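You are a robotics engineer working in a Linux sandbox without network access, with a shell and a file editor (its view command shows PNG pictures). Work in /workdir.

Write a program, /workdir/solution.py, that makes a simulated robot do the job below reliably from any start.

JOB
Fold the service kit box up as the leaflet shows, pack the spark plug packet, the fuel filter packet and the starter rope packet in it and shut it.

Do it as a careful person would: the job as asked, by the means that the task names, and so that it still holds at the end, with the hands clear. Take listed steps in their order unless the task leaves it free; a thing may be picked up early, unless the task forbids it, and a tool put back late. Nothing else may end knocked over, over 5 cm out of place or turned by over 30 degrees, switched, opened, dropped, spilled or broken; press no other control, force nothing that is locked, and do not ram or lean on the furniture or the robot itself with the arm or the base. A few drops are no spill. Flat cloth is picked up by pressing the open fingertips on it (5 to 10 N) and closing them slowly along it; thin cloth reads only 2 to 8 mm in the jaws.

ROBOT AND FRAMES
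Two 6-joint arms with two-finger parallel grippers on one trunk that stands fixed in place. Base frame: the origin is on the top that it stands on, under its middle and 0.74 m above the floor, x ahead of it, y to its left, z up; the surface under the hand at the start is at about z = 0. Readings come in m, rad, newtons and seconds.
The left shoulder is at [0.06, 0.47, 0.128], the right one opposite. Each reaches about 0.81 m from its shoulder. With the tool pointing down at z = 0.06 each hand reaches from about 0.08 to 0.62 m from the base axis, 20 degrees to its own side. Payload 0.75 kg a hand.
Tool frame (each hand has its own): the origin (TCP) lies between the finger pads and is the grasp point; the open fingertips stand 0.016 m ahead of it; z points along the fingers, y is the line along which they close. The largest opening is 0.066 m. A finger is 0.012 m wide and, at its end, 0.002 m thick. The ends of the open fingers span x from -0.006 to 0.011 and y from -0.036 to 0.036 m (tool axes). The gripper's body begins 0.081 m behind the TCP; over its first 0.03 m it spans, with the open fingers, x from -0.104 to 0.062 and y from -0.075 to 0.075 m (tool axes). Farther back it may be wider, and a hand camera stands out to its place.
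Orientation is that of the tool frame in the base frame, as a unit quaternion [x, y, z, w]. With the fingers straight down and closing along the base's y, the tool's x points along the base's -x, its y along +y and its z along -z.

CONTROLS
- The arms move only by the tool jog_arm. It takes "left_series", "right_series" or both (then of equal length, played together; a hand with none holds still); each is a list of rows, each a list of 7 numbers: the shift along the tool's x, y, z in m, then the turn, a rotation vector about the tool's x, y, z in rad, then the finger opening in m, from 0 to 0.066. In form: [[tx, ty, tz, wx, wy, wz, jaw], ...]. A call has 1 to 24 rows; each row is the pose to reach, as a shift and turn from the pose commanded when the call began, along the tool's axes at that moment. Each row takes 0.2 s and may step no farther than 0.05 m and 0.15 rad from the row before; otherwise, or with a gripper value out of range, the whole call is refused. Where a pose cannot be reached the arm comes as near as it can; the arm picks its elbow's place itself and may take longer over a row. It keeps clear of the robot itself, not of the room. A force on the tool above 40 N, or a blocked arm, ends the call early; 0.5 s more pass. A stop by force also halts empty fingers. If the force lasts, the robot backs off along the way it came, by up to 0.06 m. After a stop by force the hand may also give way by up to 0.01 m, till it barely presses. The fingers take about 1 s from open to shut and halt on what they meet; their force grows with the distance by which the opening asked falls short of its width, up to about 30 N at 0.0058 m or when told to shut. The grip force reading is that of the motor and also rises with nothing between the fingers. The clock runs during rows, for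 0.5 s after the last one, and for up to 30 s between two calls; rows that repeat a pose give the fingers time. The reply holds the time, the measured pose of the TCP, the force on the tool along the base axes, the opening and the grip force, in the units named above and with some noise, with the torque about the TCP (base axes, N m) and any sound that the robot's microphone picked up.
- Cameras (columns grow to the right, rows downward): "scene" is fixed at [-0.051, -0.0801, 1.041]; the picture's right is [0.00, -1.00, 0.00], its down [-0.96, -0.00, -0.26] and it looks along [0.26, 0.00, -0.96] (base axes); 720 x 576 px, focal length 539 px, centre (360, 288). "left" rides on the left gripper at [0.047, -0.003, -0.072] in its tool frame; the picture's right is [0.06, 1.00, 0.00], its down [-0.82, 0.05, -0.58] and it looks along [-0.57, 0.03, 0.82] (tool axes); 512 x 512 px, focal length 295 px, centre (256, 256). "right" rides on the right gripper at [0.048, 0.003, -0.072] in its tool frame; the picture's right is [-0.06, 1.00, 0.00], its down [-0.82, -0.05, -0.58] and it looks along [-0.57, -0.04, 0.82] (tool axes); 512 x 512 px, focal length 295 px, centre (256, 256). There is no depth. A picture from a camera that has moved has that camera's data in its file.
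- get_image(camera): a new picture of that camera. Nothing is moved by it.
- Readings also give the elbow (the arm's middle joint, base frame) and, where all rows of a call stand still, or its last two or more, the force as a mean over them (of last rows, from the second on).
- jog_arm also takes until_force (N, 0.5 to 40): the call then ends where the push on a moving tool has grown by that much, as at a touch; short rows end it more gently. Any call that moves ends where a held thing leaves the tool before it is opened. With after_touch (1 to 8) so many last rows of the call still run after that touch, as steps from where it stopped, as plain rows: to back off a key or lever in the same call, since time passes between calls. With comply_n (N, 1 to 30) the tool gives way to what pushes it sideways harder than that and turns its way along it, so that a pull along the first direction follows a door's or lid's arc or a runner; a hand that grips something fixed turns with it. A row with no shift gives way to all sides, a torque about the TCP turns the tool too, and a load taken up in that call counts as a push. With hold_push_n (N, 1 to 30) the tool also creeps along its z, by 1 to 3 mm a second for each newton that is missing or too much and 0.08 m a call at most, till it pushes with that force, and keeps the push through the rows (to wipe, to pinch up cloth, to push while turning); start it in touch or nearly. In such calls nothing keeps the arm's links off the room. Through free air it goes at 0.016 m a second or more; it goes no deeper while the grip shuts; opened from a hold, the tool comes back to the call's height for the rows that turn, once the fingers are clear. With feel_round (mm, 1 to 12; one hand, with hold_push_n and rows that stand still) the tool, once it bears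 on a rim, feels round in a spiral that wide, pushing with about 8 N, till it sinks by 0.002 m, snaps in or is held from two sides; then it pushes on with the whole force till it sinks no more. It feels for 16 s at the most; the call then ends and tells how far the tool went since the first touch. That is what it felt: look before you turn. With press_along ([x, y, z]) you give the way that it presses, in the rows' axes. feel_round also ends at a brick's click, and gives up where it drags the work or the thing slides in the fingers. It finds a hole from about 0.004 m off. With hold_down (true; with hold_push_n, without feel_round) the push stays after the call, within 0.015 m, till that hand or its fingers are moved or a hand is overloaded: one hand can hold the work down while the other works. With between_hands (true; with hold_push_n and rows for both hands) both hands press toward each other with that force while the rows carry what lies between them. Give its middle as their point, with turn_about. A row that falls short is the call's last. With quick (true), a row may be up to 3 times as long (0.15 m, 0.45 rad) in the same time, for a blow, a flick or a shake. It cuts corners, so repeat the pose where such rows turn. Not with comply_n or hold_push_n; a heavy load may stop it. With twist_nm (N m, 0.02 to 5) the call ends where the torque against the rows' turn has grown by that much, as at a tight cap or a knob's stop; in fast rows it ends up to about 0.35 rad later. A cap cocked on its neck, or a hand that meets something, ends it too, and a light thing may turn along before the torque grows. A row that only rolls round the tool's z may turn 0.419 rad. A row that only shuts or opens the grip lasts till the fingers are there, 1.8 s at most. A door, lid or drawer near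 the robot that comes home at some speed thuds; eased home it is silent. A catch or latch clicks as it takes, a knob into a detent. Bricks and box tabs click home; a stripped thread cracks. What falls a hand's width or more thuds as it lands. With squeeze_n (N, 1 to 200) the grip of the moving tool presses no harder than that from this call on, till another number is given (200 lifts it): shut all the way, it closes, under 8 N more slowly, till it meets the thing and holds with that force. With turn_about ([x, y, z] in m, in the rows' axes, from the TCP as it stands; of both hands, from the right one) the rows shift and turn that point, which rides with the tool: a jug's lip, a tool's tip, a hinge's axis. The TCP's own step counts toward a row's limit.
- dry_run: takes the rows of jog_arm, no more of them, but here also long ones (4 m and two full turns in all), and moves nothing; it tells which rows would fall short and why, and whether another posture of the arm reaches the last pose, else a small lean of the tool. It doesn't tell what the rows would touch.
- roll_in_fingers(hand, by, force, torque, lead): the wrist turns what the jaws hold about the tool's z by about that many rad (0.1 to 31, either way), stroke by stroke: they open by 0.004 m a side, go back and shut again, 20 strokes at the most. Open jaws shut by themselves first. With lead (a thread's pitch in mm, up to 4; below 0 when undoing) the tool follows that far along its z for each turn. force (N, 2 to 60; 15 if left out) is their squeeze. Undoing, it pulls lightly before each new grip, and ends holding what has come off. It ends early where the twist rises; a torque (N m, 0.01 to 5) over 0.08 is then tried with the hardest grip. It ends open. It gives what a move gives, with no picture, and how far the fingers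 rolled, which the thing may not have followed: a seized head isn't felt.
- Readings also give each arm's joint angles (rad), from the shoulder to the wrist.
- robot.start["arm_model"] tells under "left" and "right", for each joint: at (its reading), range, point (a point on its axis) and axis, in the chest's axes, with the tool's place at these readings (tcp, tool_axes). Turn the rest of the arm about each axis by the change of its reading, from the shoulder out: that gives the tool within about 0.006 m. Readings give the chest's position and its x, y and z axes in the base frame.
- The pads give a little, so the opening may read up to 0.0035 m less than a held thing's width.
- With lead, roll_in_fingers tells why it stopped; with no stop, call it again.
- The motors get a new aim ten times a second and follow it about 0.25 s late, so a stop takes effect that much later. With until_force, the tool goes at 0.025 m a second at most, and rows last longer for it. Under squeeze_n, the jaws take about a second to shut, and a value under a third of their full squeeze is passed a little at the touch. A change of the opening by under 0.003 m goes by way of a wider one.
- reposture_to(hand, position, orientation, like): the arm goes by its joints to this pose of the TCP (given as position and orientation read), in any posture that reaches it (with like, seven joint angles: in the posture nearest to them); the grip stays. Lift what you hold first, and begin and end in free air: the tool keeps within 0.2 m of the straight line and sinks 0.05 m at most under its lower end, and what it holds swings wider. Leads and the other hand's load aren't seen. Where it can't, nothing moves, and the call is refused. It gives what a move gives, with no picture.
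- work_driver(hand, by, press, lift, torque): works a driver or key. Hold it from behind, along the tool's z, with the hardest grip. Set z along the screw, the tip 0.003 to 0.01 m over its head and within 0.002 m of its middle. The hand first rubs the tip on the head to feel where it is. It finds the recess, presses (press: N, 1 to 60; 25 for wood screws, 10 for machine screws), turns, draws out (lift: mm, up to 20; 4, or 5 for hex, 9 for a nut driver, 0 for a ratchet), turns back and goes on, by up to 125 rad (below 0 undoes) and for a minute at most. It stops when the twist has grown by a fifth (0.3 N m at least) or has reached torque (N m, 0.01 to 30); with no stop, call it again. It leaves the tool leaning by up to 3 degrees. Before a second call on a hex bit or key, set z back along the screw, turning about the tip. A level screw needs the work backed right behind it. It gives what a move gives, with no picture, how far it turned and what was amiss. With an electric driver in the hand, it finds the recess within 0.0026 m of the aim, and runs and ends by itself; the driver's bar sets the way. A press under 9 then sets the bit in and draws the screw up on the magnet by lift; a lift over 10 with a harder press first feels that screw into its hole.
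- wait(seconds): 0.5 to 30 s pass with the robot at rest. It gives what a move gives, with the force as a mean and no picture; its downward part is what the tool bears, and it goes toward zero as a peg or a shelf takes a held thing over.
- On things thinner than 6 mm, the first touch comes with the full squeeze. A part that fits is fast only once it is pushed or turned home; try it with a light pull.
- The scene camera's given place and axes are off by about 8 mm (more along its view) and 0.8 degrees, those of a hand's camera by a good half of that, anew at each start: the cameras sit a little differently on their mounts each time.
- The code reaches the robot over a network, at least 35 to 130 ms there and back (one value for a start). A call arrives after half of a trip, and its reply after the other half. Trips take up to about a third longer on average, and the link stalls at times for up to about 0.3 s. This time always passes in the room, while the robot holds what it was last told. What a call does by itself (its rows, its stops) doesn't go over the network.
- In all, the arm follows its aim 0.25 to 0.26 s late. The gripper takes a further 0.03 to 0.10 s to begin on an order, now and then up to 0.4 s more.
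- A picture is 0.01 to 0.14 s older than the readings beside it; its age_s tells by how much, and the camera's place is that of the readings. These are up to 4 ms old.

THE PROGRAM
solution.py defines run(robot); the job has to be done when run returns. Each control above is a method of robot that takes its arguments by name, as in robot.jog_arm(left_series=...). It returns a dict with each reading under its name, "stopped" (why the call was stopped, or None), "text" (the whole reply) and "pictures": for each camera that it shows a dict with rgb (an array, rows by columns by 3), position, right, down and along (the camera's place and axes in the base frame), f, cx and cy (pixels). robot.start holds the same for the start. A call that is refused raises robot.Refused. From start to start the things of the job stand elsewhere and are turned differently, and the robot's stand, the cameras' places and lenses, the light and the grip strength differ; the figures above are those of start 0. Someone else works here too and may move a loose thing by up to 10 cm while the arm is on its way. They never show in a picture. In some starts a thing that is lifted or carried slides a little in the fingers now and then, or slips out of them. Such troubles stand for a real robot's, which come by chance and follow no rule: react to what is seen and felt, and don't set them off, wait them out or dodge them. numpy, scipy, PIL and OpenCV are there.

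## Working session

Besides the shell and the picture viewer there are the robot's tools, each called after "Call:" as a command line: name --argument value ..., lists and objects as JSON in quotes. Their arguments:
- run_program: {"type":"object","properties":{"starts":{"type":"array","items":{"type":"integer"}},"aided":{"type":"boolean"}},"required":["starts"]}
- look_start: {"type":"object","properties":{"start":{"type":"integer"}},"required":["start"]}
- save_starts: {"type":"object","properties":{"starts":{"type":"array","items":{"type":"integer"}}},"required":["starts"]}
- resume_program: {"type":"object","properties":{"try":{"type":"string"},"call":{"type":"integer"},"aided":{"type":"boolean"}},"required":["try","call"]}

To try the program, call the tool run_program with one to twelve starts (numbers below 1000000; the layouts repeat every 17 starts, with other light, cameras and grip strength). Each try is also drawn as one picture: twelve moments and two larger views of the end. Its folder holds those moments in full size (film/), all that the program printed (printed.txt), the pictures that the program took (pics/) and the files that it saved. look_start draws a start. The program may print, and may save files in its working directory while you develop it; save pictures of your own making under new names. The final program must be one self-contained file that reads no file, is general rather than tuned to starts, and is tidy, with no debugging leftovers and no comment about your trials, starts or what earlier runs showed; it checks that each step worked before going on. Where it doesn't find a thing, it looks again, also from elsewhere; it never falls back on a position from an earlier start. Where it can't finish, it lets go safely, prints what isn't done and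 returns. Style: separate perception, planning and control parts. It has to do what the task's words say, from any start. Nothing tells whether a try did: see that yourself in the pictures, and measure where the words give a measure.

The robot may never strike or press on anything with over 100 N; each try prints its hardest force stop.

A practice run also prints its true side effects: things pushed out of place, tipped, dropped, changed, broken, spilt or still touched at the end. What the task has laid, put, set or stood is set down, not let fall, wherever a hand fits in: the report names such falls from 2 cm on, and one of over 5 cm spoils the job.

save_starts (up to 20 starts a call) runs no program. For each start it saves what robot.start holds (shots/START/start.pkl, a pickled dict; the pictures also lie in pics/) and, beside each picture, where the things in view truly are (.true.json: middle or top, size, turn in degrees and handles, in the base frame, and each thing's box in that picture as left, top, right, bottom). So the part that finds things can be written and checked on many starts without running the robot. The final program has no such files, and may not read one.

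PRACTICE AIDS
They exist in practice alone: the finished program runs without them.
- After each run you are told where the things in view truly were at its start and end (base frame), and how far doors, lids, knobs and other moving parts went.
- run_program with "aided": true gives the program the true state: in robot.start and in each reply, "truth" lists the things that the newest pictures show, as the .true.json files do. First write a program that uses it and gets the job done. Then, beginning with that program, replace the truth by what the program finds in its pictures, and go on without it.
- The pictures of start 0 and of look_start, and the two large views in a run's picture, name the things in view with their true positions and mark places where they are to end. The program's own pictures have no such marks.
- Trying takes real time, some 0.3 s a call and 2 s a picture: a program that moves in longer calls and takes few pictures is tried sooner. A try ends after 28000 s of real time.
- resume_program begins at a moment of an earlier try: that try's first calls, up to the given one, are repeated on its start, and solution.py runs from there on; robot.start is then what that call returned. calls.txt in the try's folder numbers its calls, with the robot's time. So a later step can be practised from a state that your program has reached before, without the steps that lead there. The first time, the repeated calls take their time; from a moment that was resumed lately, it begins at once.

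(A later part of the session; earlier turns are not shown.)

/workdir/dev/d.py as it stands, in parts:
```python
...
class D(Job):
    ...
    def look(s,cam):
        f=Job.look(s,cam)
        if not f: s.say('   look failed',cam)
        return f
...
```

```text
truly, at the start (base frame, m): service kit box middle [0.093, -0.232, 0.002], turned 149.0 degrees; spark plug packet middle [0.226, -0.032, 0.01], turned -26.0 degrees; fuel filter packet middle [0.253, 0.076, 0.01], turned 162.0 degrees; starter rope packet middle [0.165, 0.15, 0.009], turned 39.0 degrees; box leaflet middle [0.382, -0.323, 0.133], turned -84.0 degrees; service kit box left back ear middle [0.152, -0.367, 0.002], turned to 0.0 degrees (shut 90.0, open 0.0); service kit box left side middle [0.196, -0.294, 0.002], turned to 0.0 degrees (shut 90.0, open 0.0); service kit box left front ear middle [0.241, -0.22, 0.002], turned to -0.0 degrees (shut 90.0, open 0.0); red spray tip middle [0.08, 0.35, 0.008], turned -83.0 degrees; service kit box back wall middle [0.049, -0.305, 0.002], turned to -0.0 degrees (shut 90.0, open 0.0); service kit box lid middle [0.007, -0.374, 0.002], turned to -0.0 degrees (shut 90.0, open 0.0); service kit box front wall middle [0.137, -0.159, 0.002], turned to -0.0 degrees (shut 90.0, open 0.0); service kit box wall top middle [0.151, -0.136, 0.002], turned to -0.0 degrees (shut 90.0, open 0.0); service kit box lid flap middle [-0.032, -0.438, 0.002], turned to 0.0 degrees (shut 90.0, open 0.0)
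truly, at the end (base frame, m): service kit box middle [0.277, 0.069, 0.002], turned -90.0 degrees; spark plug packet middle [0.332, 0.525, 0.01], turned 60.0 degrees; service kit box inside top [0.279, 0.069, 0.003], turned -90.0 degrees; fuel filter packet middle [0.42, 0.436, 0.01], turned 0.0 degrees; starter rope packet middle [0.334, 0.437, 0.009], turned 0.0 degrees; service kit box right side middle [0.277, -0.03, 0.025], turned to 85.0 degrees (shut 90.0, open 0.0); service kit box right back ear middle [0.338, -0.004, 0.027], turned to 82.5 degrees (shut 90.0, open 0.0); service kit box right front ear middle [0.216, -0.001, 0.027], turned to 84.3 degrees (shut 90.0, open 0.0); service kit box back wall middle [0.362, 0.068, 0.002], turned to 0.0 degrees (shut 90.0, open 0.0); service kit box front wall middle [0.198, 0.069, 0.018], turned to 44.1 degrees (shut 90.0, open 0.0); service kit box wall top middle [0.179, 0.069, 0.037], turned to 1.4 degrees (shut 90.0, open 0.0); service kit box inner wall middle [0.161, 0.069, 0.056], turned to 1.4 degrees (shut 90.0, open 0.0); service kit box left back ear middle [0.337, 0.14, 0.027], turned to 85.4 degrees (shut 90.0, open 0.0); service kit box left front ear middle [0.216, 0.138, 0.027], turned to 83.8 degrees (shut 90.0, open 0.0); service kit box left side middle [0.277, 0.167, 0.025], turned to 86.1 degrees (shut 90.0, open 0.0); service kit box right lid wing middle [0.445, -0.041, 0.002], turned to 0.2 degrees (shut 90.0, open 0.0)
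truly, parts that move: service kit box left back ear turns from 90 (shut) to 0 (open) degrees: 0 at the start, -68 to 161.2 on the way, 85.4 at the end; service kit box left side turns from 90 (shut) to 0 (open) degrees: 0 at the start, 0 to 156.8 on the way, 86.1 at the end; service kit box left front ear turns from 90 (shut) to 0 (open) degrees: -0 at the start, -68.1 to 158.7 on the way, 83.8 at the end; service kit box back wall turns from 90 (shut) to 0 (open) degrees: -0 at the start, -1.6 to 0.3 on the way, 0 at the end; service kit box lid turns from 90 (shut) to 0 (open) degrees: -0 at the start, -0 to 1.6 on the way, -0 at the end; service kit box front wall turns from 90 (shut) to 0 (open) degrees: -0 at the start, -0.6 to 90.5 on the way, 44.1 at the end; service kit box wall top turns from 90 (shut) to 0 (open) degrees: -0 at the start, -0.5 to 13 on the way, 1.4 at the end; service kit box lid flap turns from 90 (shut) to 0 (open) degrees: 0 at the start, 0 to 0.1 on the way, 0.1 at the end
Not done: folding the box up, packing the starter rope packet, packing the fuel filter packet, packi

start 109: the program ran to its end; ended at 1499 s after 617 calls; force stops 2, the hardest at 45 N; side effects: none; picture: runs/094_start109/film.png
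truly, at the start (base frame, m): service kit box middle [0.177, -0.262, 0.002], turned 119.0 degrees; spark plug packet middle [0.287, 0.095, 0.01], turned -1.0 degrees; service kit box inside top [0.176, -0.263, 0.003], turned 119.0 degrees; fuel filter packet middle [0.123, -0.02, 0.01], turned 100.0 degrees; starter rope packet middle [0.474, 0.135, 0.009], turned 76.0 degrees; service kit box right front ear middle [0.195, -0.114, 0.002], turned to -0.0 degrees (shut 90.0, open 0.0); box leaflet middle [0.46, -0.183, 0.133], turned -86.0 degrees; service kit box inner wall middle [0.298, -0.194, 0.002], turned to -0.0 degrees (shut 90.0, open 0.0); service kit box wall top middle [0.275, -0.207, 0.002], turned to -0.0 degrees (shut 90.0, open 0.0); service kit box front wall middle [0.252, -0.22, 0.002], turned to -0.0 degrees (shut 90.0, open 0.0); service kit box right side middle [0.118, -0.157, 0.002], turned to 0.0 degrees (shut 90.0, open 0.0); service kit box left front ear middle [0.312, -0.324, 0.002], turned to -0.0 degrees (shut 90.0, open 0.0); service kit box left side middle [0.236, -0.367, 0.002], turned to 0.0 degrees (shut 90.0, open 0.0); service kit box left back ear middle [0.162, -0.408, 0.002], turned to 0.0 degrees (shut 90.0, open 0.0); service kit box right back ear middle [0.045, -0.199, 0.002], turned to 0.0 degrees (shut 90.0, open 0.0); service kit box back wall middle [0.103, -0.303, 0.002], turned to -0.0 degrees (shut 90.0, open 0.0)
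truly, at the end (base frame, m): service kit box middle [0.169, -0.093, 0.002], turned -163.0 degrees; box leaflet middle [0.46, -0.183, 0.133], turned -86.0 degrees; service kit box lid middle [0.171, -0.1, 0.047], turned to 93.8 degrees (shut 90.0, open 0.0); service kit box right lid wing middle [0.082, -0.124, 0.03], turned to 89.0 degrees (shut 90.0, open 0.0); service kit box right side middle [0.076, -0.121, 0.025], turned to 89.5 degrees (shut 90.0, open 0.0); service kit box left lid wing middle [0.258, -0.071, 0.03], turned to 89.3 degrees (shut 90.0, open 0.0); service kit box left side middle [0.261, -0.065, 0.025], turned to 89.5 degrees (shut 90.0, open 0.0)
truly, parts that move: service kit box right front ear turns from 90 (shut) to 0 (open) degrees: -0 at the start, -50 to 158.2 on the way, 89.6 at the end; service kit box inner wall turns from 90 (shut) to 0 (open) degrees: -0 at the start, -0.5 to 109.3 on the way, 89.5 at the end; service kit box wall top turns from 90 (shut) to 0 (open) degrees: -0 at the start, -0.5 to 97.1 on the way, 89.7 at the end; service kit box front wall turns from 90 (shut) to 0 (open) degrees: -0 at the start, -4 to 90.5 on the way, 89.4 at the end; service kit box right side turns from 90 (shut) to 0 (open) degrees: 0 at the start, 0 to 153.9 on the way, 89.5 at the end; service kit box left front ear turns from 90 (shut) to 0 (open) degrees: -0 at the start, -77 to 160.6 on the way, 89.6 at the end; service kit box left side turns from 90 (shut) to 0 (open) degrees: 0 at the start, 0 to 161.1 on the way, 89.5 at the end; service kit box left back ear turns from 90 (shut) to 0 (open) degrees: 0 at the start, -77 to 159.1 on the way, 89.4 at the end
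The box is folded, packed and shut.

start 102: the program ran to its end; ended at 1282 s after 528 calls; force stops 1, the hardest at 40 N; side effects: none; picture: runs/094_start102/film.png
truly, at the start (base frame, m): service kit box middle [0.088, -0.216, 0.002], turned -149.0 degrees; spark plug packet middle [0.183, 0.001, 0.01], turned -55.0 degrees; service kit box inside top [0.089, -0.217, 0.003], turned -149.0 degrees; fuel filter packet middle [0.273, -0.101, 0.01], turned 14.0 degrees; starter rope packet middle [0.484, 0.134, 0.009], turned -99.0 degrees; service kit box left lid wing middle [0.269, -0.302, 0.002], turned to 0.0 degrees (shut 90.0, open 0.0); yellow spray tip middle [0.17, 0.38, 0.008], turned -95.0 degrees; service kit box lid flap middle [0.214, -0.421, 0.002], turned to 0.0 degrees (shut 90.0, open 0.0); service kit box lid middle [0.174, -0.357, 0.002], turned to -0.0 degrees (shut 90.0, open 0.0); box leaflet middle [0.521, -0.185, 0.133], turned -80.0 degrees; service kit box left back ear middle [0.235, -0.225, 0.002], turned to 0.0 degrees (shut 90.0, open 0.0); service kit box back wall middle [0.133, -0.288, 0.002], turned to -0.0 degrees (shut 90.0, open 0.0); red spray tip middle [0.13, 0.3, 0.008], turned -83.0 degrees; service kit box left side middle [0.191, -0.153, 0.002], turned to 0.0 degrees (shut 90.0, open 0.0); service kit box right back ear middle [0.03, -0.351, 0.002], turned to 0.0 degrees (shut 90.0, open 0.0)
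truly, at the end (base frame, m): service kit box inside top [0.201, -0.121, 0.003], turned -148.0 degrees; yellow spray tip middle [0.17, 0.38, 0.008], turned -95.0 degrees; red spray tip middle [0.13, 0.3, 0.008], turned -83.0 degrees; service kit box back wall middle [0.232, -0.172, 0.025], turned to 89.3 degrees (shut 90.0, open 0.0); service kit box right lid wing middle [0.123, -0.172, 0.029], turned to 89.4 degrees (shut 90.0, open 0.0); service kit box right side middle [0.118, -0.171, 0.025], turned to 89.5 degrees (shut 90.0, open 0.0); service kit box lid middle [0.203, -0.125, 0.046], turned to 93.0 degrees (shut 90.0, open 0.0); service kit box left back ear middle [0.29, -0.132, 0.025], turned to 89.5 degrees (shut 90.0, open 0.0); box leaflet middle [0.521, -0.185, 0.133], turned -80.0 degrees; service kit box left lid wing middle [0.28, -0.074, 0.029], turned to 89.6 degrees (shut 90.0, open 0.0); service kit box wall top middle [0.169, -0.07, 0.048], turned to 91.5 degrees (shut 90.0, open 0.0); service kit box lid flap middle [0.173, -0.077, 0.025], turned to 87.0 degrees (shut 90.0, open 0.0); service kit box left side middle [0.282, -0.069, 0.025], turned to 89.5 degrees (shut 90.0, open 0.0); service kit box inner wall middle [0.171, -0.074, 0.025], turned to 87.6 degrees (shut 90.0, open 0.0); service kit box front wall middle [0.167, -0.068, 0.025], turned to 89.4 degrees (shut 90.0, open 0.0)
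truly, parts that move: service kit box left lid wing turns from 90 (shut) to 0 (open) degrees: 0 at the start, 0 to 172 on the way, 89.6 at the end; service kit box lid flap turns from 90 (shut) to 0 (open) degrees: 0 at the start, 0 to 113.6 on the way, 87 at the end; service kit box lid turns from 90 (shut) to 0 (open) degrees: -0 at the start, -0.1 to 93 on the way, 93 at the end; service kit box left back ear turns from 90 (shut) to 0 (open) degrees: 0 at the start, -53.7 to 160 on the way, 89.5 at the end; service kit box back wall turns from 90 (shut) to 0 (open) degrees: -0 at the start, -2.9 to 90.5 on the way, 89.3 at the end; service kit box left side turns from 90 (shut) to 0 (open) degrees: 0 at the start, 0 to 154.8 on the way, 89.5 at the end; service kit box right back ear turns from 90 (shut) to 0 (open) degrees: 0 at the start, -44.3 to 160.2 on the way, 89.5 at the end; service kit box right side turns from 90 (shut) to 0 (open) degrees: 0 at the start, 0 to 150.6 on the way, 89.5 at the end
The box is folded, packed and shut.

start 104: the program ran to its end; ended at 1400 s after 612 calls; force stops 2, the hardest at 40 N; side effects: none; picture: runs/094_start104/film.png
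truly, at the start (base frame, m): service kit box middle [0.085, -0.26, 0.002], turned -67.0 degrees; spark plug packet middle [0.264, 0.067, 0.01], turned 56.0 degrees; service kit box inside top [0.087, -0.26, 0.003], turned -67.0 degrees; fuel filter packet middle [0.416, 0.094, 0.01], turned 124.0 degrees; starter rope packet middle [0.4, 0.234, 0.009], turned -79.0 degrees; service kit box left lid wing middle [0.197, -0.094, 0.002], turned to 0.0 degrees (shut 90.0, open 0.0); service kit box lid flap middle [0.307, -0.166, 0.002], turned to 0.0 degrees (shut 90.0, open 0.0); service kit box right lid wing middle [0.283, -0.295, 0.002], turned to 0.0 degrees (shut 90.0, open 0.0); service kit box left back ear middle [0.116, -0.117, 0.002], turned to 0.0 degrees (shut 90.0, open 0.0); box leaflet middle [0.567, -0.249, 0.133], turned -85.0 degrees; service kit box lid middle [0.237, -0.195, 0.002], turned to -0.0 degrees (shut 90.0, open 0.0); service kit box right back ear middle [0.21, -0.337, 0.002], turned to 0.0 degrees (shut 90.0, open 0.0); service kit box back wall middle [0.164, -0.227, 0.002], turned to -0.0 degrees (shut 90.0, open 0.0); service kit box right side middle [0.132, -0.371, 0.002], turned to 0.0 degrees (shut 90.0, open 0.0); service kit box left side middle [0.038, -0.15, 0.002], turned to 0.0 degrees (shut 90.0, open 0.0); red spray tip middle [0.18, 0.35, 0.008], turned -83.0 degrees
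truly, at the end (base frame, m): red spray tip middle [0.18, 0.35, 0.008], turned -83.0 degrees; service kit box right side middle [0.188, -0.151, 0.025], turned to 89.6 degrees (shut 90.0, open 0.0); box leaflet middle [0.567, -0.249, 0.133], turned -85.0 degrees; service kit box back wall middle [0.279, -0.08, 0.025], turned to 87.3 degrees (shut 90.0, open 0.0); service kit box lid middle [0.227, -0.062, 0.048], turned to 93.1 degrees (shut 90.0, open 0.0)
truly, parts that move: service kit box left lid wing turns from 90 (shut) to 0 (open) degrees: 0 at the start, 0 to 172 on the way, 88.5 at the end; service kit box lid flap turns from 90 (shut) to 0 (open) degrees: 0 at the start, 0 to 113.5 on the way, 86.4 at the end; service kit box right lid wing turns from 90 (shut) to 0 (open) degrees: 0 at the start, 0 to 172 on the way, 91.8 at the end; service kit box left back ear turns from 90 (shut) to 0 (open) degrees: 0 at the start, -72 to 161.6 on the way, 89.4 at the end; service kit box lid turns from 90 (shut) to 0 (open) degrees: -0 at the start, -0.1 to 93.1 on the way, 93.1 at the end; service kit box right back ear turns from 90 (shut) to 0 (open) degrees: 0 at the start, -46.4 to 160.8 on the way, 88 at the end; service kit box back wall turns from 90 (shut) to 0 (open) degrees: -0 at the start, -2 to 90.5 on the way, 87.3 at the end; service kit box right side turns from 90 (shut) to 0 (open) degrees: 0 at the start, 0 to 151.3 on the way, 89.6 at the end
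The box is folded, packed and shut.

start 106: the program ran to its end; ended at 1392 s after 582 calls; force stops 2, the hardest at 40 N; side effects: none; picture: runs/094_start106/film.png
truly, at the start (base frame, m): service kit box middle [0.214, -0.144, 0.002], turned -38.0 degrees; spark plug packet middle [0.087, 0.098, 0.01], turned 172.0 degrees; service kit box inside top [0.215, -0.143, 0.003], turned -38.0 degrees; fuel filter packet middle [0.237, 0.162, 0.01], turned 120.0 degrees; starter rope packet middle [0.677, 0.152, 0.009], turned 20.0 degrees; service kit box back wall middle [0.267, -0.077, 0.002], turned to -0.0 degrees (shut 90.0, open 0.0); service kit box right back ear middle [0.36, -0.153, 0.002], turned to 0.0 degrees (shut 90.0, open 0.0); service kit box right side middle [0.308, -0.219, 0.002], turned to 0.0 degrees (shut 90.0, open 0.0); service kit box lid middle [0.316, -0.015, 0.002], turned to -0.0 degrees (shut 90.0, open 0.0); service kit box lid flap middle [0.363, 0.044, 0.002], turned to 0.0 degrees (shut 90.0, open 0.0); service kit box right lid wing middle [0.404, -0.081, 0.002], turned to 0.0 degrees (shut 90.0, open 0.0); service kit box front wall middle [0.16, -0.211, 0.002], turned to -0.0 degrees (shut 90.0, open 0.0); service kit box left back ear middle [0.172, -0.003, 0.002], turned to 0.0 degrees (shut 90.0, open 0.0); service kit box left side middle [0.119, -0.07, 0.002], turned to 0.0 degrees (shut 90.0, open 0.0); service kit box left lid wing middle [0.232, 0.055, 0.002], turned to 0.0 degrees (shut 90.0, open 0.0); service kit box wall top middle [0.144, -0.232, 0.002], turned to -0.0 degrees (shut 90.0, open 0.0)
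truly, at the end (base frame, m): service kit box middle [0.18, -0.023, 0.002], turned -61.0 degrees; service kit box inside top [0.182, -0.022, 0.003], turned -61.0 degrees; yellow spray tip middle [0.22, 0.43, 0.008], turned -95.0 degrees; red spray tip middle [0.18, 0.35, 0.008], turned -83.0 degrees; service kit box right side middle [0.226, -0.108, 0.025], turned to 89.7 degrees (shut 90.0, open 0.0)
truly, parts that move: service kit box back wall turns from 90 (shut) to 0 (open) degrees: -0 at the start, -0.5 to 90.5 on the way, 87.3 at the end; service kit box right back ear turns from 90 (shut) to 0 (open) degrees: 0 at the start, -43.6 to 154.4 on the way, 89.4 at the end; service kit box right side turns from 90 (shut) to 0 (open) degrees: 0 at the start, 0 to 152 on the way, 89.7 at the end; service kit box lid turns from 90 (shut) to 0 (open) degrees: -0 at the start, -0.3 to 93.2 on the way, 93.2 at the end; service kit box lid flap turns from 90 (shut) to 0 (open) degrees: 0 at the start, -0.2 to 103.1 on the way, 86.4 at the end; service kit box right lid wing turns from 90 (shut) to 0 (open) degrees: 0 at the start, 0 to 172 on the way, 89.1 at the end; service kit box front wall turns from 90 (shut) to 0 (open) degrees: -0 at the start, -3.5 to 90.6 on the way, 89.4 at the end; service kit box left back ear turns from 90 (shut) to 0 (open) degrees: 0 at the start, -75.6 to 162.7 on the way, 89.4 at the end
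The box is folded, packed and shut.

start 107: the program ran to its end; ended at 1776 s after 759 calls; force stops 3, the hardest at 40 N; side effects: none; picture: runs/094_start107/film.png
truly, at the start (base frame, m): service kit box middle [0.091, -0.297, 0.002], turned 163.0 degrees; spark plug packet middle [0.122, 0.102, 0.01], turned 8.0 degrees; service kit box inside top [0.091, -0.298, 0.003], turned 163.0 degrees; fuel filter packet middle [0.202, -0.107, 0.01], turned -129.0 degrees; starter rope packet middle [0.477, -0.012, 0.009], turned -110.0 degrees; box leaflet middle [0.389, -0.295, 0.133], turned -101.0 degrees; service kit box left side middle [0.206, -0.331, 0.002], turned to 0.0 degrees (shut 90.0, open 0.0); service kit box left back ear middle [0.182, -0.412, 0.002], turned to 0.0 degrees (shut 90.0, open 0.0); service kit box left front ear middle [0.231, -0.247, 0.002], turned to -0.0 degrees (shut 90.0, open 0.0); yellow spray tip middle [0.12, 0.38, 0.008], turned -95.0 degrees; service kit box left lid wing middle [0.148, -0.489, 0.002], turned to 0.0 degrees (shut 90.0, open 0.0); service kit box back wall middle [0.067, -0.378, 0.002], turned to -0.0 degrees (shut 90.0, open 0.0); service kit box front wall middle [0.116, -0.215, 0.002], turned to -0.0 degrees (shut 90.0, open 0.0); service kit box wall top middle [0.123, -0.189, 0.002], turned to -0.0 degrees (shut 90.0, open 0.0); red spray tip middle [0.08, 0.3, 0.008], turned -83.0 degrees; service kit box inner wall middle [0.131, -0.164, 0.002], turned to -0.0 degrees (shut 90.0, open 0.0)
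truly, at the end (base frame, m): service kit box middle [0.229, 0.084, 0.002], turned -52.0 degrees; service kit box inside top [0.23, 0.085, 0.003], turned -52.0 degrees; box leaflet middle [0.389, -0.295, 0.133], turned -101.0 degrees; yellow spray tip middle [0.12, 0.38, 0.008], turned -95.0 degrees; red spray tip middle [0.08, 0.3, 0.008], turned -83.0 degrees; service kit box left lid wing middle [0.176, 0.16, 0.03], turned to 88.4 degrees (shut 90.0, open 0.0); service kit box left side middle [0.169, 0.161, 0.025], turned to 89.4 degrees (shut 90.0, open 0.0); service kit box back wall middle [0.278, 0.123, 0.025], turned to 87.7 degrees (shut 90.0, open 0.0); service kit box lid middle [0.234, 0.089, 0.047], turned to 93.8 degrees (shut 90.0, open 0.0)
truly, parts that move: service kit box left side turns from 90 (shut) to 0 (open) degrees: 0 at the start, 0 to 154.6 on the way, 89.4 at the end; service kit box left back ear turns from 90 (shut) to 0 (open) degrees: 0 at the start, -58.3 to 158.3 on the way, 88 at the end; service kit box left front ear turns from 90 (shut) to 0 (open) degrees: -0 at the start, -58.3 to 156.9 on the way, 89.6 at the end; service kit box left lid wing turns from 90 (shut) to 0 (open) degrees: 0 at the start, 0 to 172 on the way, 88.4 at the end; service kit box back wall turns from 90 (shut) to 0 (open) degrees: -0 at the start, -0.4 to 90.5 on the way, 87.7 at the end; service kit box front wall turns from 90 (shut) to 0 (open) degrees: -0 at the start, -0.7 to 90.6 on the way, 89.4 at the end; service kit box wall top turns from 90 (shut) to 0 (open) degrees: -0 at the start, -0.9 to 89.2 on the way, 87.7 at the end; service kit box inner wall turns from 90 (shut) to 0 (open) degrees: -0 at the start, -0.9 to 112.1 on the way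, 91.4 at the end
The box is folded, packed and shut.

start 108: the program ran to its end; ended at 1194 s after 508 calls; force stops 1, the hardest at 40 N; side effects: none; picture: runs/094_start108/film.png
truly, at the start (base frame, m): service kit box middle [0.194, -0.173, 0.002], turned 145.0 degrees; spark plug packet middle [0.295, 0.129, 0.01], turned -70.0 degrees; service kit box inside top [0.193, -0.174, 0.003], turned 145.0 degrees; fuel filter packet middle [0.094, 0.074, 0.01], turned -139.0 degrees; starter rope packet middle [0.344, 0.038, 0.009], turned -102.0 degrees; service kit box left front ear middle [0.342, -0.171, 0.002], turned to -0.0 degrees (shut 90.0, open 0.0); service kit box left side middle [0.292, -0.242, 0.002], turned to 0.0 degrees (shut 90.0, open 0.0); service kit box front wall middle [0.243, -0.103, 0.002], turned to -0.0 degrees (shut 90.0, open 0.0); service kit box inner wall middle [0.274, -0.06, 0.002], turned to -0.0 degrees (shut 90.0, open 0.0); service kit box wall top middle [0.259, -0.081, 0.002], turned to -0.0 degrees (shut 90.0, open 0.0); service kit box left back ear middle [0.243, -0.311, 0.002], turned to 0.0 degrees (shut 90.0, open 0.0); service kit box right front ear middle [0.146, -0.032, 0.002], turned to -0.0 degrees (shut 90.0, open 0.0); box leaflet middle [0.571, -0.112, 0.133], turned -82.0 degrees; service kit box back wall middle [0.145, -0.242, 0.002], turned to -0.0 degrees (shut 90.0, open 0.0); red spray tip middle [0.18, 0.35, 0.008], turned -83.0 degrees; service kit box right side middle [0.096, -0.103, 0.002], turned to 0.0 degrees (shut 90.0, open 0.0)
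truly, at the end (base frame, m): service kit box inside top [0.302, 0.07, 0.003], turned 91.0 degrees; yellow spray tip middle [0.22, 0.43, 0.008], turned -95.0 degrees; red spray tip middle [0.18, 0.35, 0.008], turned -83.0 degrees; service kit box right side middle [0.302, 0.167, 0.025], turned to 89.6 degrees (shut 90.0, open 0.0); service kit box lid middle [0.296, 0.07, 0.049], turned to 92.1 degrees (shut 90.0, open 0.0); service kit box back wall middle [0.241, 0.069, 0.025], turned to 87.2 degrees (shut 90.0, open 0.0); service kit box wall top middle [0.362, 0.071, 0.049], turned to 89.4 degrees (shut 90.0, open 0.0); service kit box lid flap middle [0.354, 0.071, 0.031], turned to 87.4 degrees (shut 90.0, open 0.0); service kit box inner wall middle [0.358, 0.071, 0.026], turned to 89.7 degrees (shut 90.0, open 0.0)
truly, parts that move: service kit box left front ear turns from 90 (shut) to 0 (open) degrees: -0 at the start, -59.8 to 161.2 on the way, 89.6 at the end; service kit box left side turns from 90 (shut) to 0 (open) degrees: 0 at the start, 0 to 156.5 on the way, 89.5 at the end; service kit box front wall turns from 90 (shut) to 0 (open) degrees: -0 at the start, -3.3 to 90.6 on the way, 89.4 at the end; service kit box inner wall turns from 90 (shut) to 0 (open) degrees: -0 at the start, -0.5 to 110.3 on the way, 89.7 at the end; service kit box wall top turns from 90 (shut) to 0 (open) degrees: -0 at the start, -0.6 to 97.6 on the way, 89.4 at the end; service kit box left back ear turns from 90 (shut) to 0 (open) degrees: 0 at the start, -59.8 to 160.6 on the way, 89.4 at the end; service kit box right front ear turns from 90 (shut) to 0 (open) degrees: -0 at the start, -69 to 157.7 on the way, 89.6 at the end; service kit box back wall turns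 from 90 (shut) to 0 (open) degrees: -0 at the start, -1.6 to 90.5 on the way, 87.2 at the end
The box is folded, packed and shut.

start 117: the program ran to its end; ended at 1306 s after 529 calls; force stops 0; side effects: none; picture: runs/094_start117/film.png
truly, at the start (base frame, m): service kit box middle [0.11, -0.27, 0.002], turned -146.0 degrees; spark plug packet middle [0.03, 0.151, 0.01], turned 41.0 degrees; service kit box inside top [0.111, -0.271, 0.003], turned -146.0 degrees; fuel filter packet middle [0.289, 0.065, 0.01], turned 151.0 degrees; starter rope packet middle [0.602, 0.148, 0.009], turned 170.0 degrees; service kit box left front ear middle [0.161, -0.131, 0.002], turned to -0.0 degrees (shut 90.0, open 0.0); service kit box left lid wing middle [0.294, -0.349, 0.002], turned to 0.0 degrees (shut 90.0, open 0.0); box leaflet middle [0.543, -0.231, 0.133], turned -74.0 degrees; service kit box left side middle [0.21, -0.203, 0.002], turned to 0.0 degrees (shut 90.0, open 0.0); service kit box left back ear middle [0.257, -0.274, 0.002], turned to 0.0 degrees (shut 90.0, open 0.0); service kit box lid middle [0.202, -0.407, 0.002], turned to -0.0 degrees (shut 90.0, open 0.0); service kit box lid flap middle [0.244, -0.47, 0.002], turned to 0.0 degrees (shut 90.0, open 0.0); service kit box back wall middle [0.158, -0.341, 0.002], turned to -0.0 degrees (shut 90.0, open 0.0); red spray tip middle [0.18, 0.35, 0.008], turned -83.0 degrees; service kit box wall top middle [0.048, -0.177, 0.002], turned to -0.0 degrees (shut 90.0, open 0.0); service kit box front wall middle [0.063, -0.199, 0.002], turned to -0.0 degrees (shut 90.0, open 0.0)
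truly, at the end (base frame, m): service kit box middle [0.2, -0.102, 0.002], turned -150.0 degrees; service kit box inside top [0.2, -0.103, 0.003], turned -150.0 degrees; yellow spray tip middle [0.22, 0.43, 0.008], turned -95.0 degrees; red spray tip middle [0.18, 0.35, 0.008], turned -83.0 degrees; service kit box back wall middle [0.231, -0.156, 0.025], turned to 87.4 degrees (shut 90.0, open 0.0); service kit box right lid wing middle [0.123, -0.153, 0.029], turned to 89.6 degrees (shut 90.0, open 0.0); service kit box right side middle [0.116, -0.151, 0.025], turned to 89.6 degrees (shut 90.0, open 0.0); box leaflet middle [0.543, -0.231, 0.133], turned -74.0 degrees; service kit box lid middle [0.203, -0.108, 0.046], turned to 94.6 degrees (shut 90.0, open 0.0); service kit box left lid wing middle [0.281, -0.059, 0.029], turned to 89.7 degrees (shut 90.0, open 0.0)
truly, parts that move: service kit box left front ear turns from 90 (shut) to 0 (open) degrees: -0 at the start, -54.8 to 155.1 on the way, 89.6 at the end; service kit box left lid wing turns from 90 (shut) to 0 (open) degrees: 0 at the start, 0 to 172 on the way, 89.7 at the end; service kit box left side turns from 90 (shut) to 0 (open) degrees: 0 at the start, 0 to 154.9 on the way, 89.6 at the end; service kit box left back ear turns from 90 (shut) to 0 (open) degrees: 0 at the start, -54.8 to 161 on the way, 89.4 at the end; service kit box lid turns from 90 (shut) to 0 (open) degrees: -0 at the start, -0.1 to 94.6 on the way, 94.6 at the end; service kit box lid flap turns from 90 (shut) to 0 (open) degrees: 0 at the start, -0.5 to 116.4 on the way, 85 at the end; service kit box back wall turns from 90 (shut) to 0 (open) degrees: -0 at the start, -2.2 to 90.5 on the way, 87.4 at the end; service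 kit box wall top turns from 90 (shut) to 0 (open) degrees: -0 at the start, -0.5 to 97.3 on the way, 92 at the end
The box is folded, packed and shut.

start 118: the program ran to its end; ended at 1380 s after 586 calls; force stops 3, the hardest at 40 N; side effects: none; picture: runs/094_start118/film.png
truly, at the start (base frame, m): service kit box middle [0.144, -0.277, 0.002], turned -168.0 degrees; spark plug packet middle [0.164, 0.001, 0.01], turned 78.0 degrees; service kit box inside top [0.144, -0.279, 0.003], turned -168.0 degrees; fuel filter packet middle [0.292, 0.038, 0.01], turned -39.0 degrees; starter rope packet middle [0.642, 0.127, 0.009], turned 154.0 degrees; service kit box left side middle [0.261, -0.252, 0.002], turned to 0.0 degrees (shut 90.0, open 0.0); service kit box left front ear middle [0.243, -0.166, 0.002], turned to -0.0 degrees (shut 90.0, open 0.0); service kit box left back ear middle [0.279, -0.334, 0.002], turned to 0.0 degrees (shut 90.0, open 0.0); box leaflet middle [0.532, -0.196, 0.133], turned -77.0 degrees; service kit box left lid wing middle [0.286, -0.418, 0.002], turned to 0.0 degrees (shut 90.0, open 0.0); service kit box inner wall middle [0.114, -0.142, 0.002], turned to -0.0 degrees (shut 90.0, open 0.0); service kit box back wall middle [0.162, -0.36, 0.002], turned to -0.0 degrees (shut 90.0, open 0.0); service kit box wall top middle [0.12, -0.168, 0.002], turned to -0.0 degrees (shut 90.0, open 0.0); service kit box front wall middle [0.126, -0.194, 0.002], turned to -0.0 degrees (shut 90.0, open 0.0); service kit box lid middle [0.179, -0.439, 0.002], turned to -0.0 degrees (shut 90.0, open 0.0); service kit box lid flap middle [0.195, -0.512, 0.002], turned to 0.0 degrees (shut 90.0, open 0.0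)
truly, at the end (base frame, m): service kit box inside top [0.251, 0.048, 0.003], turned -43.0 degrees; yellow spray tip middle [0.22, 0.43, 0.008], turned -95.0 degrees; red spray tip middle [0.18, 0.35, 0.008], turned -83.0 degrees; service kit box left lid wing middle [0.185, 0.113, 0.03], turned to 88.3 degrees (shut 90.0, open 0.0); service kit box left side middle [0.179, 0.112, 0.025], turned to 90.5 degrees (shut 90.0, open 0.0); box leaflet middle [0.532, -0.196, 0.133], turned -77.0 degrees; service kit box back wall middle [0.293, 0.093, 0.025], turned to 87.4 degrees (shut 90.0, open 0.0); service kit box lid middle [0.255, 0.052, 0.047], turned to 94.2 degrees (shut 90.0, open 0.0)
truly, parts that move: service kit box left side turns from 90 (shut) to 0 (open) degrees: 0 at the start, 0 to 151.8 on the way, 90.5 at the end; service kit box left front ear turns from 90 (shut) to 0 (open) degrees: -0 at the start, -47.8 to 157.1 on the way, 89.7 at the end; service kit box left back ear turns from 90 (shut) to 0 (open) degrees: 0 at the start, -47.7 to 161 on the way, 89.4 at the end; service kit box left lid wing turns from 90 (shut) to 0 (open) degrees: 0 at the start, 0 to 172 on the way, 88.3 at the end; service kit box inner wall turns from 90 (shut) to 0 (open) degrees: -0 at the start, -1.6 to 110 on the way, 87.9 at the end; service kit box back wall turns from 90 (shut) to 0 (open) degrees: -0 at the start, -0.3 to 90.5 on the way, 87.4 at the end; service kit box wall top turns from 90 (shut) to 0 (open) degrees: -0 at the start, -0.5 to 96.2 on the way, 91.2 at the end; service kit box front wall turns from 90 (shut) to 0 (open) degrees: -0 at the start, -0.6 to 91 on the way, 89.4 at the end
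The box is folded, packed and shut.
```

```bash
cd /workdir; cp -r src src_094; python dev/sm.py 094 1300 | sed 's/out of reach, approached as far as the arm can/OOR/g; s/look failed/LF/g; s/heard click, click/cc/g'
```

```text
094_start102 t1275 c99:  Cst s Cfu Csp lift@79r:RS13 {!row 10 (right hand): 40 N.} fold@89r:RS88 lift@111r:LS15 fold@130l:LS85 pinc@152r:LBE84 pinc@166r:RFE84 SLIDE@177 d pinc@218l:LFE84 pinc@237l:RBE83 lift@257l:FW9,WT0(6),IW5(0) fold@268l:FW45,WT2(8),IW5(1) pinc@280l:FW43,WT47(49),IW4(2) roll@299l:FW91,WT87(78),IW94(101) {[324] cc} latc@322l:FW89,WT86(92),IW93(88) lift@339r:LW8 fold@350r:LW92 pinc@368l:RBE90 lift@388r:RW31 fold@400r:RW92 SLIDE@408 d pinc@434r:BW35 pinc@450r:flap51 Cstin Cfuin Cspin shut@511r/4:BW89,lid93,flap87 {The box is folded, packed and shut.}
094_start104 t1393 c123:  Cst Cfu Csp SLIDE@67 d <104 LF right> d lift@119l:RS17 {!row 9 (left hand): 40 N.} fold@129l/4:RS83 lift@152r:LS8 fold@163r:LS82 fold@173r:LS89 pinc@192l:RFE85 pinc@213r:LBE81 pinc@225r:RBE83 pinc@245l:LFE86 lift@265l:FW9,WT-1(8),IW9(-0) fold@284l:FW42,WT13(10) pinc@297l:FW42,WT-3(47),IW58(2) {[320] cc} roll@314l:FW89,WT86(81),IW93(98) latc@338l:FW90,WT86(95),IW93(84) pinc@355l:RBE89 lift@374r:LW30 fold@394r:LW91 pinc@411r:IW90(87),LBE90 SLIDE@422 d {!row 3 (right hand): 40 N.} lift@454r:RW0 lift@476r:RW18 fold@486r:RW86(90) fold@496r:RW95 pinc@514l:BW33 pinc@528r:flap52(49) Cstin Cfuin Cspin SLIDE@575 d shut@589r/5:BW86,lid94,flap86 {The box is folded, packed and shut.}
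094_start106 t1384 c124:  s Cst Cfu Csp lift@77r:RS16 fold@88r:RS84 {!row 11 (left hand): 40 N.} lift@106r:LS0 lift@129r:LS17 SLIDE@139 d <156 LF right> {!row 9 (left hand): 40 N.} fold@163l/5:LS82 fold@187l:LS89 pinc@206l:RBE81 pinc@228l:LFE85 pinc@247l:LBE83 pinc@267l:RFE82 lift@287r:FW10,WT1(10),IW6(0) fold@305r:FW42,WT-1(12),IW14(1) pinc@321l:FW40,WT44(48),IW7(2) <337 LF right> roll@339r:FW90,WT86(79),IW93(100) {[367] cc} latc@365r/4:FW89,WT86(92),IW93(87) pinc@386l:RBE86 SLIDE@396 d lift@423l:LW20 fold@434l:LW89 lift@453r:RW10 fold@464r:RW91 pinc@483l:BW34 pinc@499l:flap49 Cstin Cfuin Cspin shut@556l/6:BW89,lid91,flap90(86) {The box is folded, packed and shut.}
094_start107 t1768 c162: {[23] right hand OOR row 5 (row 5: the arm would meet the robot's bo} {[25] right hand OOR row 2 (row 2: the arm would meet the robot's bo} s Cst s Cfu {!the fingers have missed the spark plug packet.} s Csp SLIDE@92 d lift@189l:LS8 {!row 9 (left hand): 40 N.} fold@199l:LS82 {!row 3 (left hand): 40 N.} fold@221l:LS87 lift@245l:RS7 fold@266r:RS9 fold@277r:RS84 pinc@297l:RBE83 pinc@309l:LBE84 pinc@329l:LFE84 pinc@350l:RFE84 lift@370r:FW0 lift@381r:FW10(6),WT1(12),IW8(2) fold@399r/5:FW41 pinc@417l:FW41,WT44,IW6 roll@435r/4:FW89,WT85(70),IW92(105) <464 LF right> {!row 7 (right hand): 40 N.} latc@466r/4:FW50,WT55(46),IW54(63) SLIDE@480 d roll@496r:FW90,WT87(72),IW94(107) {[513] cc} latc@511r:FW89,WT86(81),IW93(98) pinc@529l:RBE89 lift@549l:LW9 fold@569l:LW91 lift@587l:RW31 fold@597l:RW90 pinc@613l:LBE88 SLIDE@623 d pinc@641l:IW101(98),BW33 pinc@657l:flap50 Cstin Cfuin Cspin {!the flap has come down on the front wall.} shut@712l/4:WT79(87),IW101(92),BW44,lid42,flap61 shut@743l/4:WT80(88),IW99(91),BW85(88),lid91,flap88 {The box is folded, packed and shut.}
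094_start108 t1178 c104:  Cst Cfu s Csp lift@76r:LS15 fold@87r:LS84 lift@106r:RS14 fold@125r:RS86 pinc@145r:RBE85 pinc@157r:LBE85 SLIDE@168 d pinc@184r:LFE85 pinc@204l:RFE83 lift@226r:WT14(18),IW3(-0) fold@249l:FW41 pinc@262r:FW41,WT32(48),IW20(2) roll@282l:FW90,WT86(78),IW93(101) {[307] cc} {!row 7 (left hand): 40 N.} latc@305l:FW90,WT86,IW93 SLIDE@318 d lift@341r:LW28 fold@351r:LW90 lift@369l:RW28 fold@379l:RW90 pinc@397r:BW35 pinc@413r:flap47 Cstin Cfuin s Cspin SLIDE@470 d shut@485l/4:BW86,lid93,flap86 {The box is folded, packed and shut.}
094_start109 t1486 c132:  Cst Cfu Csp lift@77r:LS15 fold@87r:LS90 SLIDE@96 d lift@120r:LBE-50(-38),RS15 fold@132r:LBE-49(-38),RS86 pinc@150r:LBE82 pinc@162r:RBE82 SLIDE@173 d pinc@196r:LFE85 pinc@215l:RFE84 lift@237r:FW3,WT0(21),IW19(-0) fold@258l:FW40,WT32(23),IW-9(1) pinc@272r:FW39,WT43(47),IW5(2) roll@292l:FW52,WT55,IW39 {!row 1 (right hand): 45 N.} roll@323l:FW90,WT86(77),IW93(102) {[348] cc} latc@346l:FW89,WT86,IW93 pinc@363r:LBE88 {[385] right hand OOR row 2 (row 2: the arm would meet the robot's b} {!an arm could not follow its path.} lift@384r:LW0 pinc@402l:RBE90 {!row 3 (left hand): 40 N.} lift@422r/4:RW0 {!the left hand has no free way.} SLIDE@439 d lift@464r:LW17 fold@475r:LW90 lift@496r:RW16 fold@506r:RW91 SLIDE@514 d pinc@531r:BW35 pinc@548r:flap51 Cstin Cfuin Cspin shut@600r:WT84(90),IW96(90),BW87,lid90(94),flap89(86) {The box is folded, packed and shut.}
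094_start111 t787 c296:  Cst Cfu Csp lift@77r:LS5 {!row 9 (right hand): 41 N.} fold@88r:LS81 {!row 3 (right hand): 40 N.} fold@110r:LS88 lift@133r:RS8 fold@152r:RS86 pinc@171r:RBE83 SLIDE@183 d pinc@247l:LBE85 pinc@259l:LFE84 pinc@281r:RFE84 lift@301l:FW13,IW-3(0) fold@320l:FW44,IW6(1) {!the right hand has no free way.} {!the right hand has no free way.} {!the right hand has no free way.} {.} SLIDE@330 {.} SLIDE@330 {.} SLIDE@330 {.} SLIDE@330 {.} SLIDE@330 {.} SLIDE@330 {.} SLIDE@330 {.} SLIDE@330 {.} SLIDE@330 {.} SLIDE@330 {.} SLIDE@330 {.} SLIDE@330 {.} SLIDE@330 {.} SLIDE@330 {.} SLIDE@330 {.} SLIDE@330 {.} SLIDE@330 {.} SLIDE@330 {.} SLIDE@330 {.} SLIDE@330 {.} SLIDE@330 {.} SLIDE@330 {.} SLIDE@330 {.} {Giving up, as sliding the carton has been tried too often.} {Not done: folding the box up, packing the starter rope packet, packing the fuel filter packet, packing the spa}
094_start117 t1292 c107:  Cst Cfu Csp SLIDE@70 d lift@95r:RS12 fold@105r:RS85 lift@124r:LS17 fold@142l:LS85 pinc@163r:LBE85 pinc@183r:RFE85 pinc@204r:LFE83 SLIDE@215 {[216] the right forearm leant on something, up to 6 N} d pinc@240l:RBE82 lift@260l:FW6,IW-3(-0) fold@280l:FW41 pinc@293l:FW38,WT44(49),IW8(2) roll@312l:FW89,WT86(78),IW93(101) {[339] cc} latc@337l:FW89,WT86(92),IW93(87) lift@355r:LW18 fold@365r:LW92 pinc@382r:RBE88 lift@400r:RW13 fold@411r:RW92 SLIDE@419 d pinc@436r:BW35 pinc@452r:flap50 Cstin Cfuin s Cspin shut@511r:BW89,lid93,flap88(85) {The box is folded, packed and shut.}
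094_start118 t1373 c127:  s Cst Cfu Csp SLIDE@72 d lift@140l:LS14 {!row 10 (left hand): 40 N.} fold@150l:LS84 lift@171l:RS13 fold@190r:RS84 pinc@207l:LBE84 pinc@221l:RBE84 pinc@241l:LFE84 pinc@262l:RFE83 lift@282r:WT-1(9),IW8(-2) lift@293r:FW11,WT1(11),IW10(0) fold@311r:FW35(42),WT-28(13),IW62(1) pinc@324l:FW37,WT39(49),IW12(2) {!row 9 (right hand): 40 N.} roll@342r:FW49,WT48,IW26 SLIDE@356 d {[387] cc} roll@381r:FW90,WT86(80),IW93(98) {!row 8 (right hand): 40 N.} latc@394r/4:FW91,WT86(90),IW93(89) lift@415l:RW20 fold@425l:RW95(92) <436 LF right> lift@444l:LW16 fold@455l:LW91 SLIDE@463 d pinc@479l:LBE86 pinc@499l:BW35 pinc@516l:flap49 Cstin Cfuin Cspin shut@569l/4:BW89,lid92,flap89(85) {The box is folded, packed and shut.}
094_start25 t1605 c144:  Cst s Cfu Csp lift@78r:LS16 fold@89r:LS85 lift@107r:RS15 fold@119r:RS85 pinc@139r:LBE81 pinc@152r:RBE81 SLIDE@163 d pinc@187r:LFE85 pinc@207l:RFE83 lift@229r:FW5,WT1(15),IW10(-1) fold@250l:FW43 pinc@263r:FW41,WT53 roll@283l:FW89,WT86(70),IW93(108) latc@309r:FW91,WT86(70),IW93(105) s Csp <336 LF right> <343 LF left> latc@345l:FW52,WT51(54),IW65 roll@364l:FW89,WT86(76),IW93(103) {[390] cc} latc@388r:FW89,WT86(94),IW93(85) pinc@399r:WT87(93),IW93(86),LBE87 pinc@419l:RBE86 SLIDE@429 d lift@469r:RW10 fold@479r:RW90 lift@498l:LW25 fold@517l:LW91 pinc@535l:BW36 pinc@552l:flap51 Cstin {!the fuel filter packet does not lie still.} Cfuin Cspin SLIDE@619 d {!the flap has come down on the front wall.} shut@634l/4:BW45,lid44,flap56 shut@665l:BW84(88),lid98(95),flap80(84) {The box is folded, packed and shut.}
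094_start28 t1686 c139:  Cst Cfu Csp lift@75r:LS17 fold@86r:LS85 <101 LF left> lift@109r:RS14 fold@122r:RS86 pinc@140r:LBE82 pinc@153r:RBE81 SLIDE@164 d pinc@188r:LFE84 pinc@207l:RFE84 lift@229r:FW3,WT15(17) fold@249l:FW39,WT25(20) pinc@263r:FW40,WT40(48),IW11(2) roll@283l:FW91,WT86(70),IW93(108) <308 LF left> latc@310l:FW52,WT49(53),IW68(64) roll@319l:FW90,WT86(76),IW93(103) {[343] cc} latc@341r:FW89,WT86(92),IW93(87) pinc@358r:LBE88 {!row 8 (left hand): 40 N.} lift@379r/7:RW0 {[410] right hand OOR row 2 (row 2: the arm would meet the robot's b} {!an arm could not follow its path.} lift@409r:LW0 {!row 8 (left hand): 40 N.} lift@431r/7:WT81(89) pinc@458l:IW96(90),RBE88 SLIDE@468 d lift@515l:LW20 fold@525l:LW91 {!row 3 (right hand): 40 N.} lift@543r:RW0 lift@564r:RW10 fold@575r:RW90 pinc@593r:BW31 pinc@607l:flap54(50) Cstin Cfuin Cspin SLIDE@655 d shut@671l/5:BW86,lid94,flap85 {The box is folded, packed and shut.}
094_start30 t1556 c141:  s Cst s Cfu s Csp s Cst SLIDE@99 d lift@153r:RS17 {!row 9 (right hand): 40 N.} fold@163r/4:RS82 {!row 3 (right hand): 40 N.} fold@189r:RS86 {!row 3 (left hand): 40 N.} lift@211l:LS0 lift@234l:LS27 {!row 8 (left hand): 40 N.} fold@244l:LS83 fold@268l:LS88 pinc@286l:LFE84 pinc@306r:RFE85 pinc@327r:RBE83 pinc@347l:LBE83 lift@370l:FW8,WT1(9),IW6(-0) fold@390r:FW42 pinc@402r:FW41,WT43(46),IW6(2) SLIDE@412 d roll@441l:FW89,WT86(78),IW93(101) {[468] cc} latc@466l:FW90,WT86(95),IW93(84) lift@482r:LW14 fold@493r:IW92(84),LW101(91) <504 LF right> pinc@511l:WT88(95),IW91(84),LW99(91),RBE88 pinc@532r:LBE89,LW95(91) lift@553r:RW14 fold@563r:RW92 SLIDE@571 d pinc@596r:BW35 pinc@613r:flap49 Cstin Cfuin Cspin shut@665r/4:WT91(94),IW88(85),BW89,lid93,flap88 {The box is folded, packed and shut.}
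```

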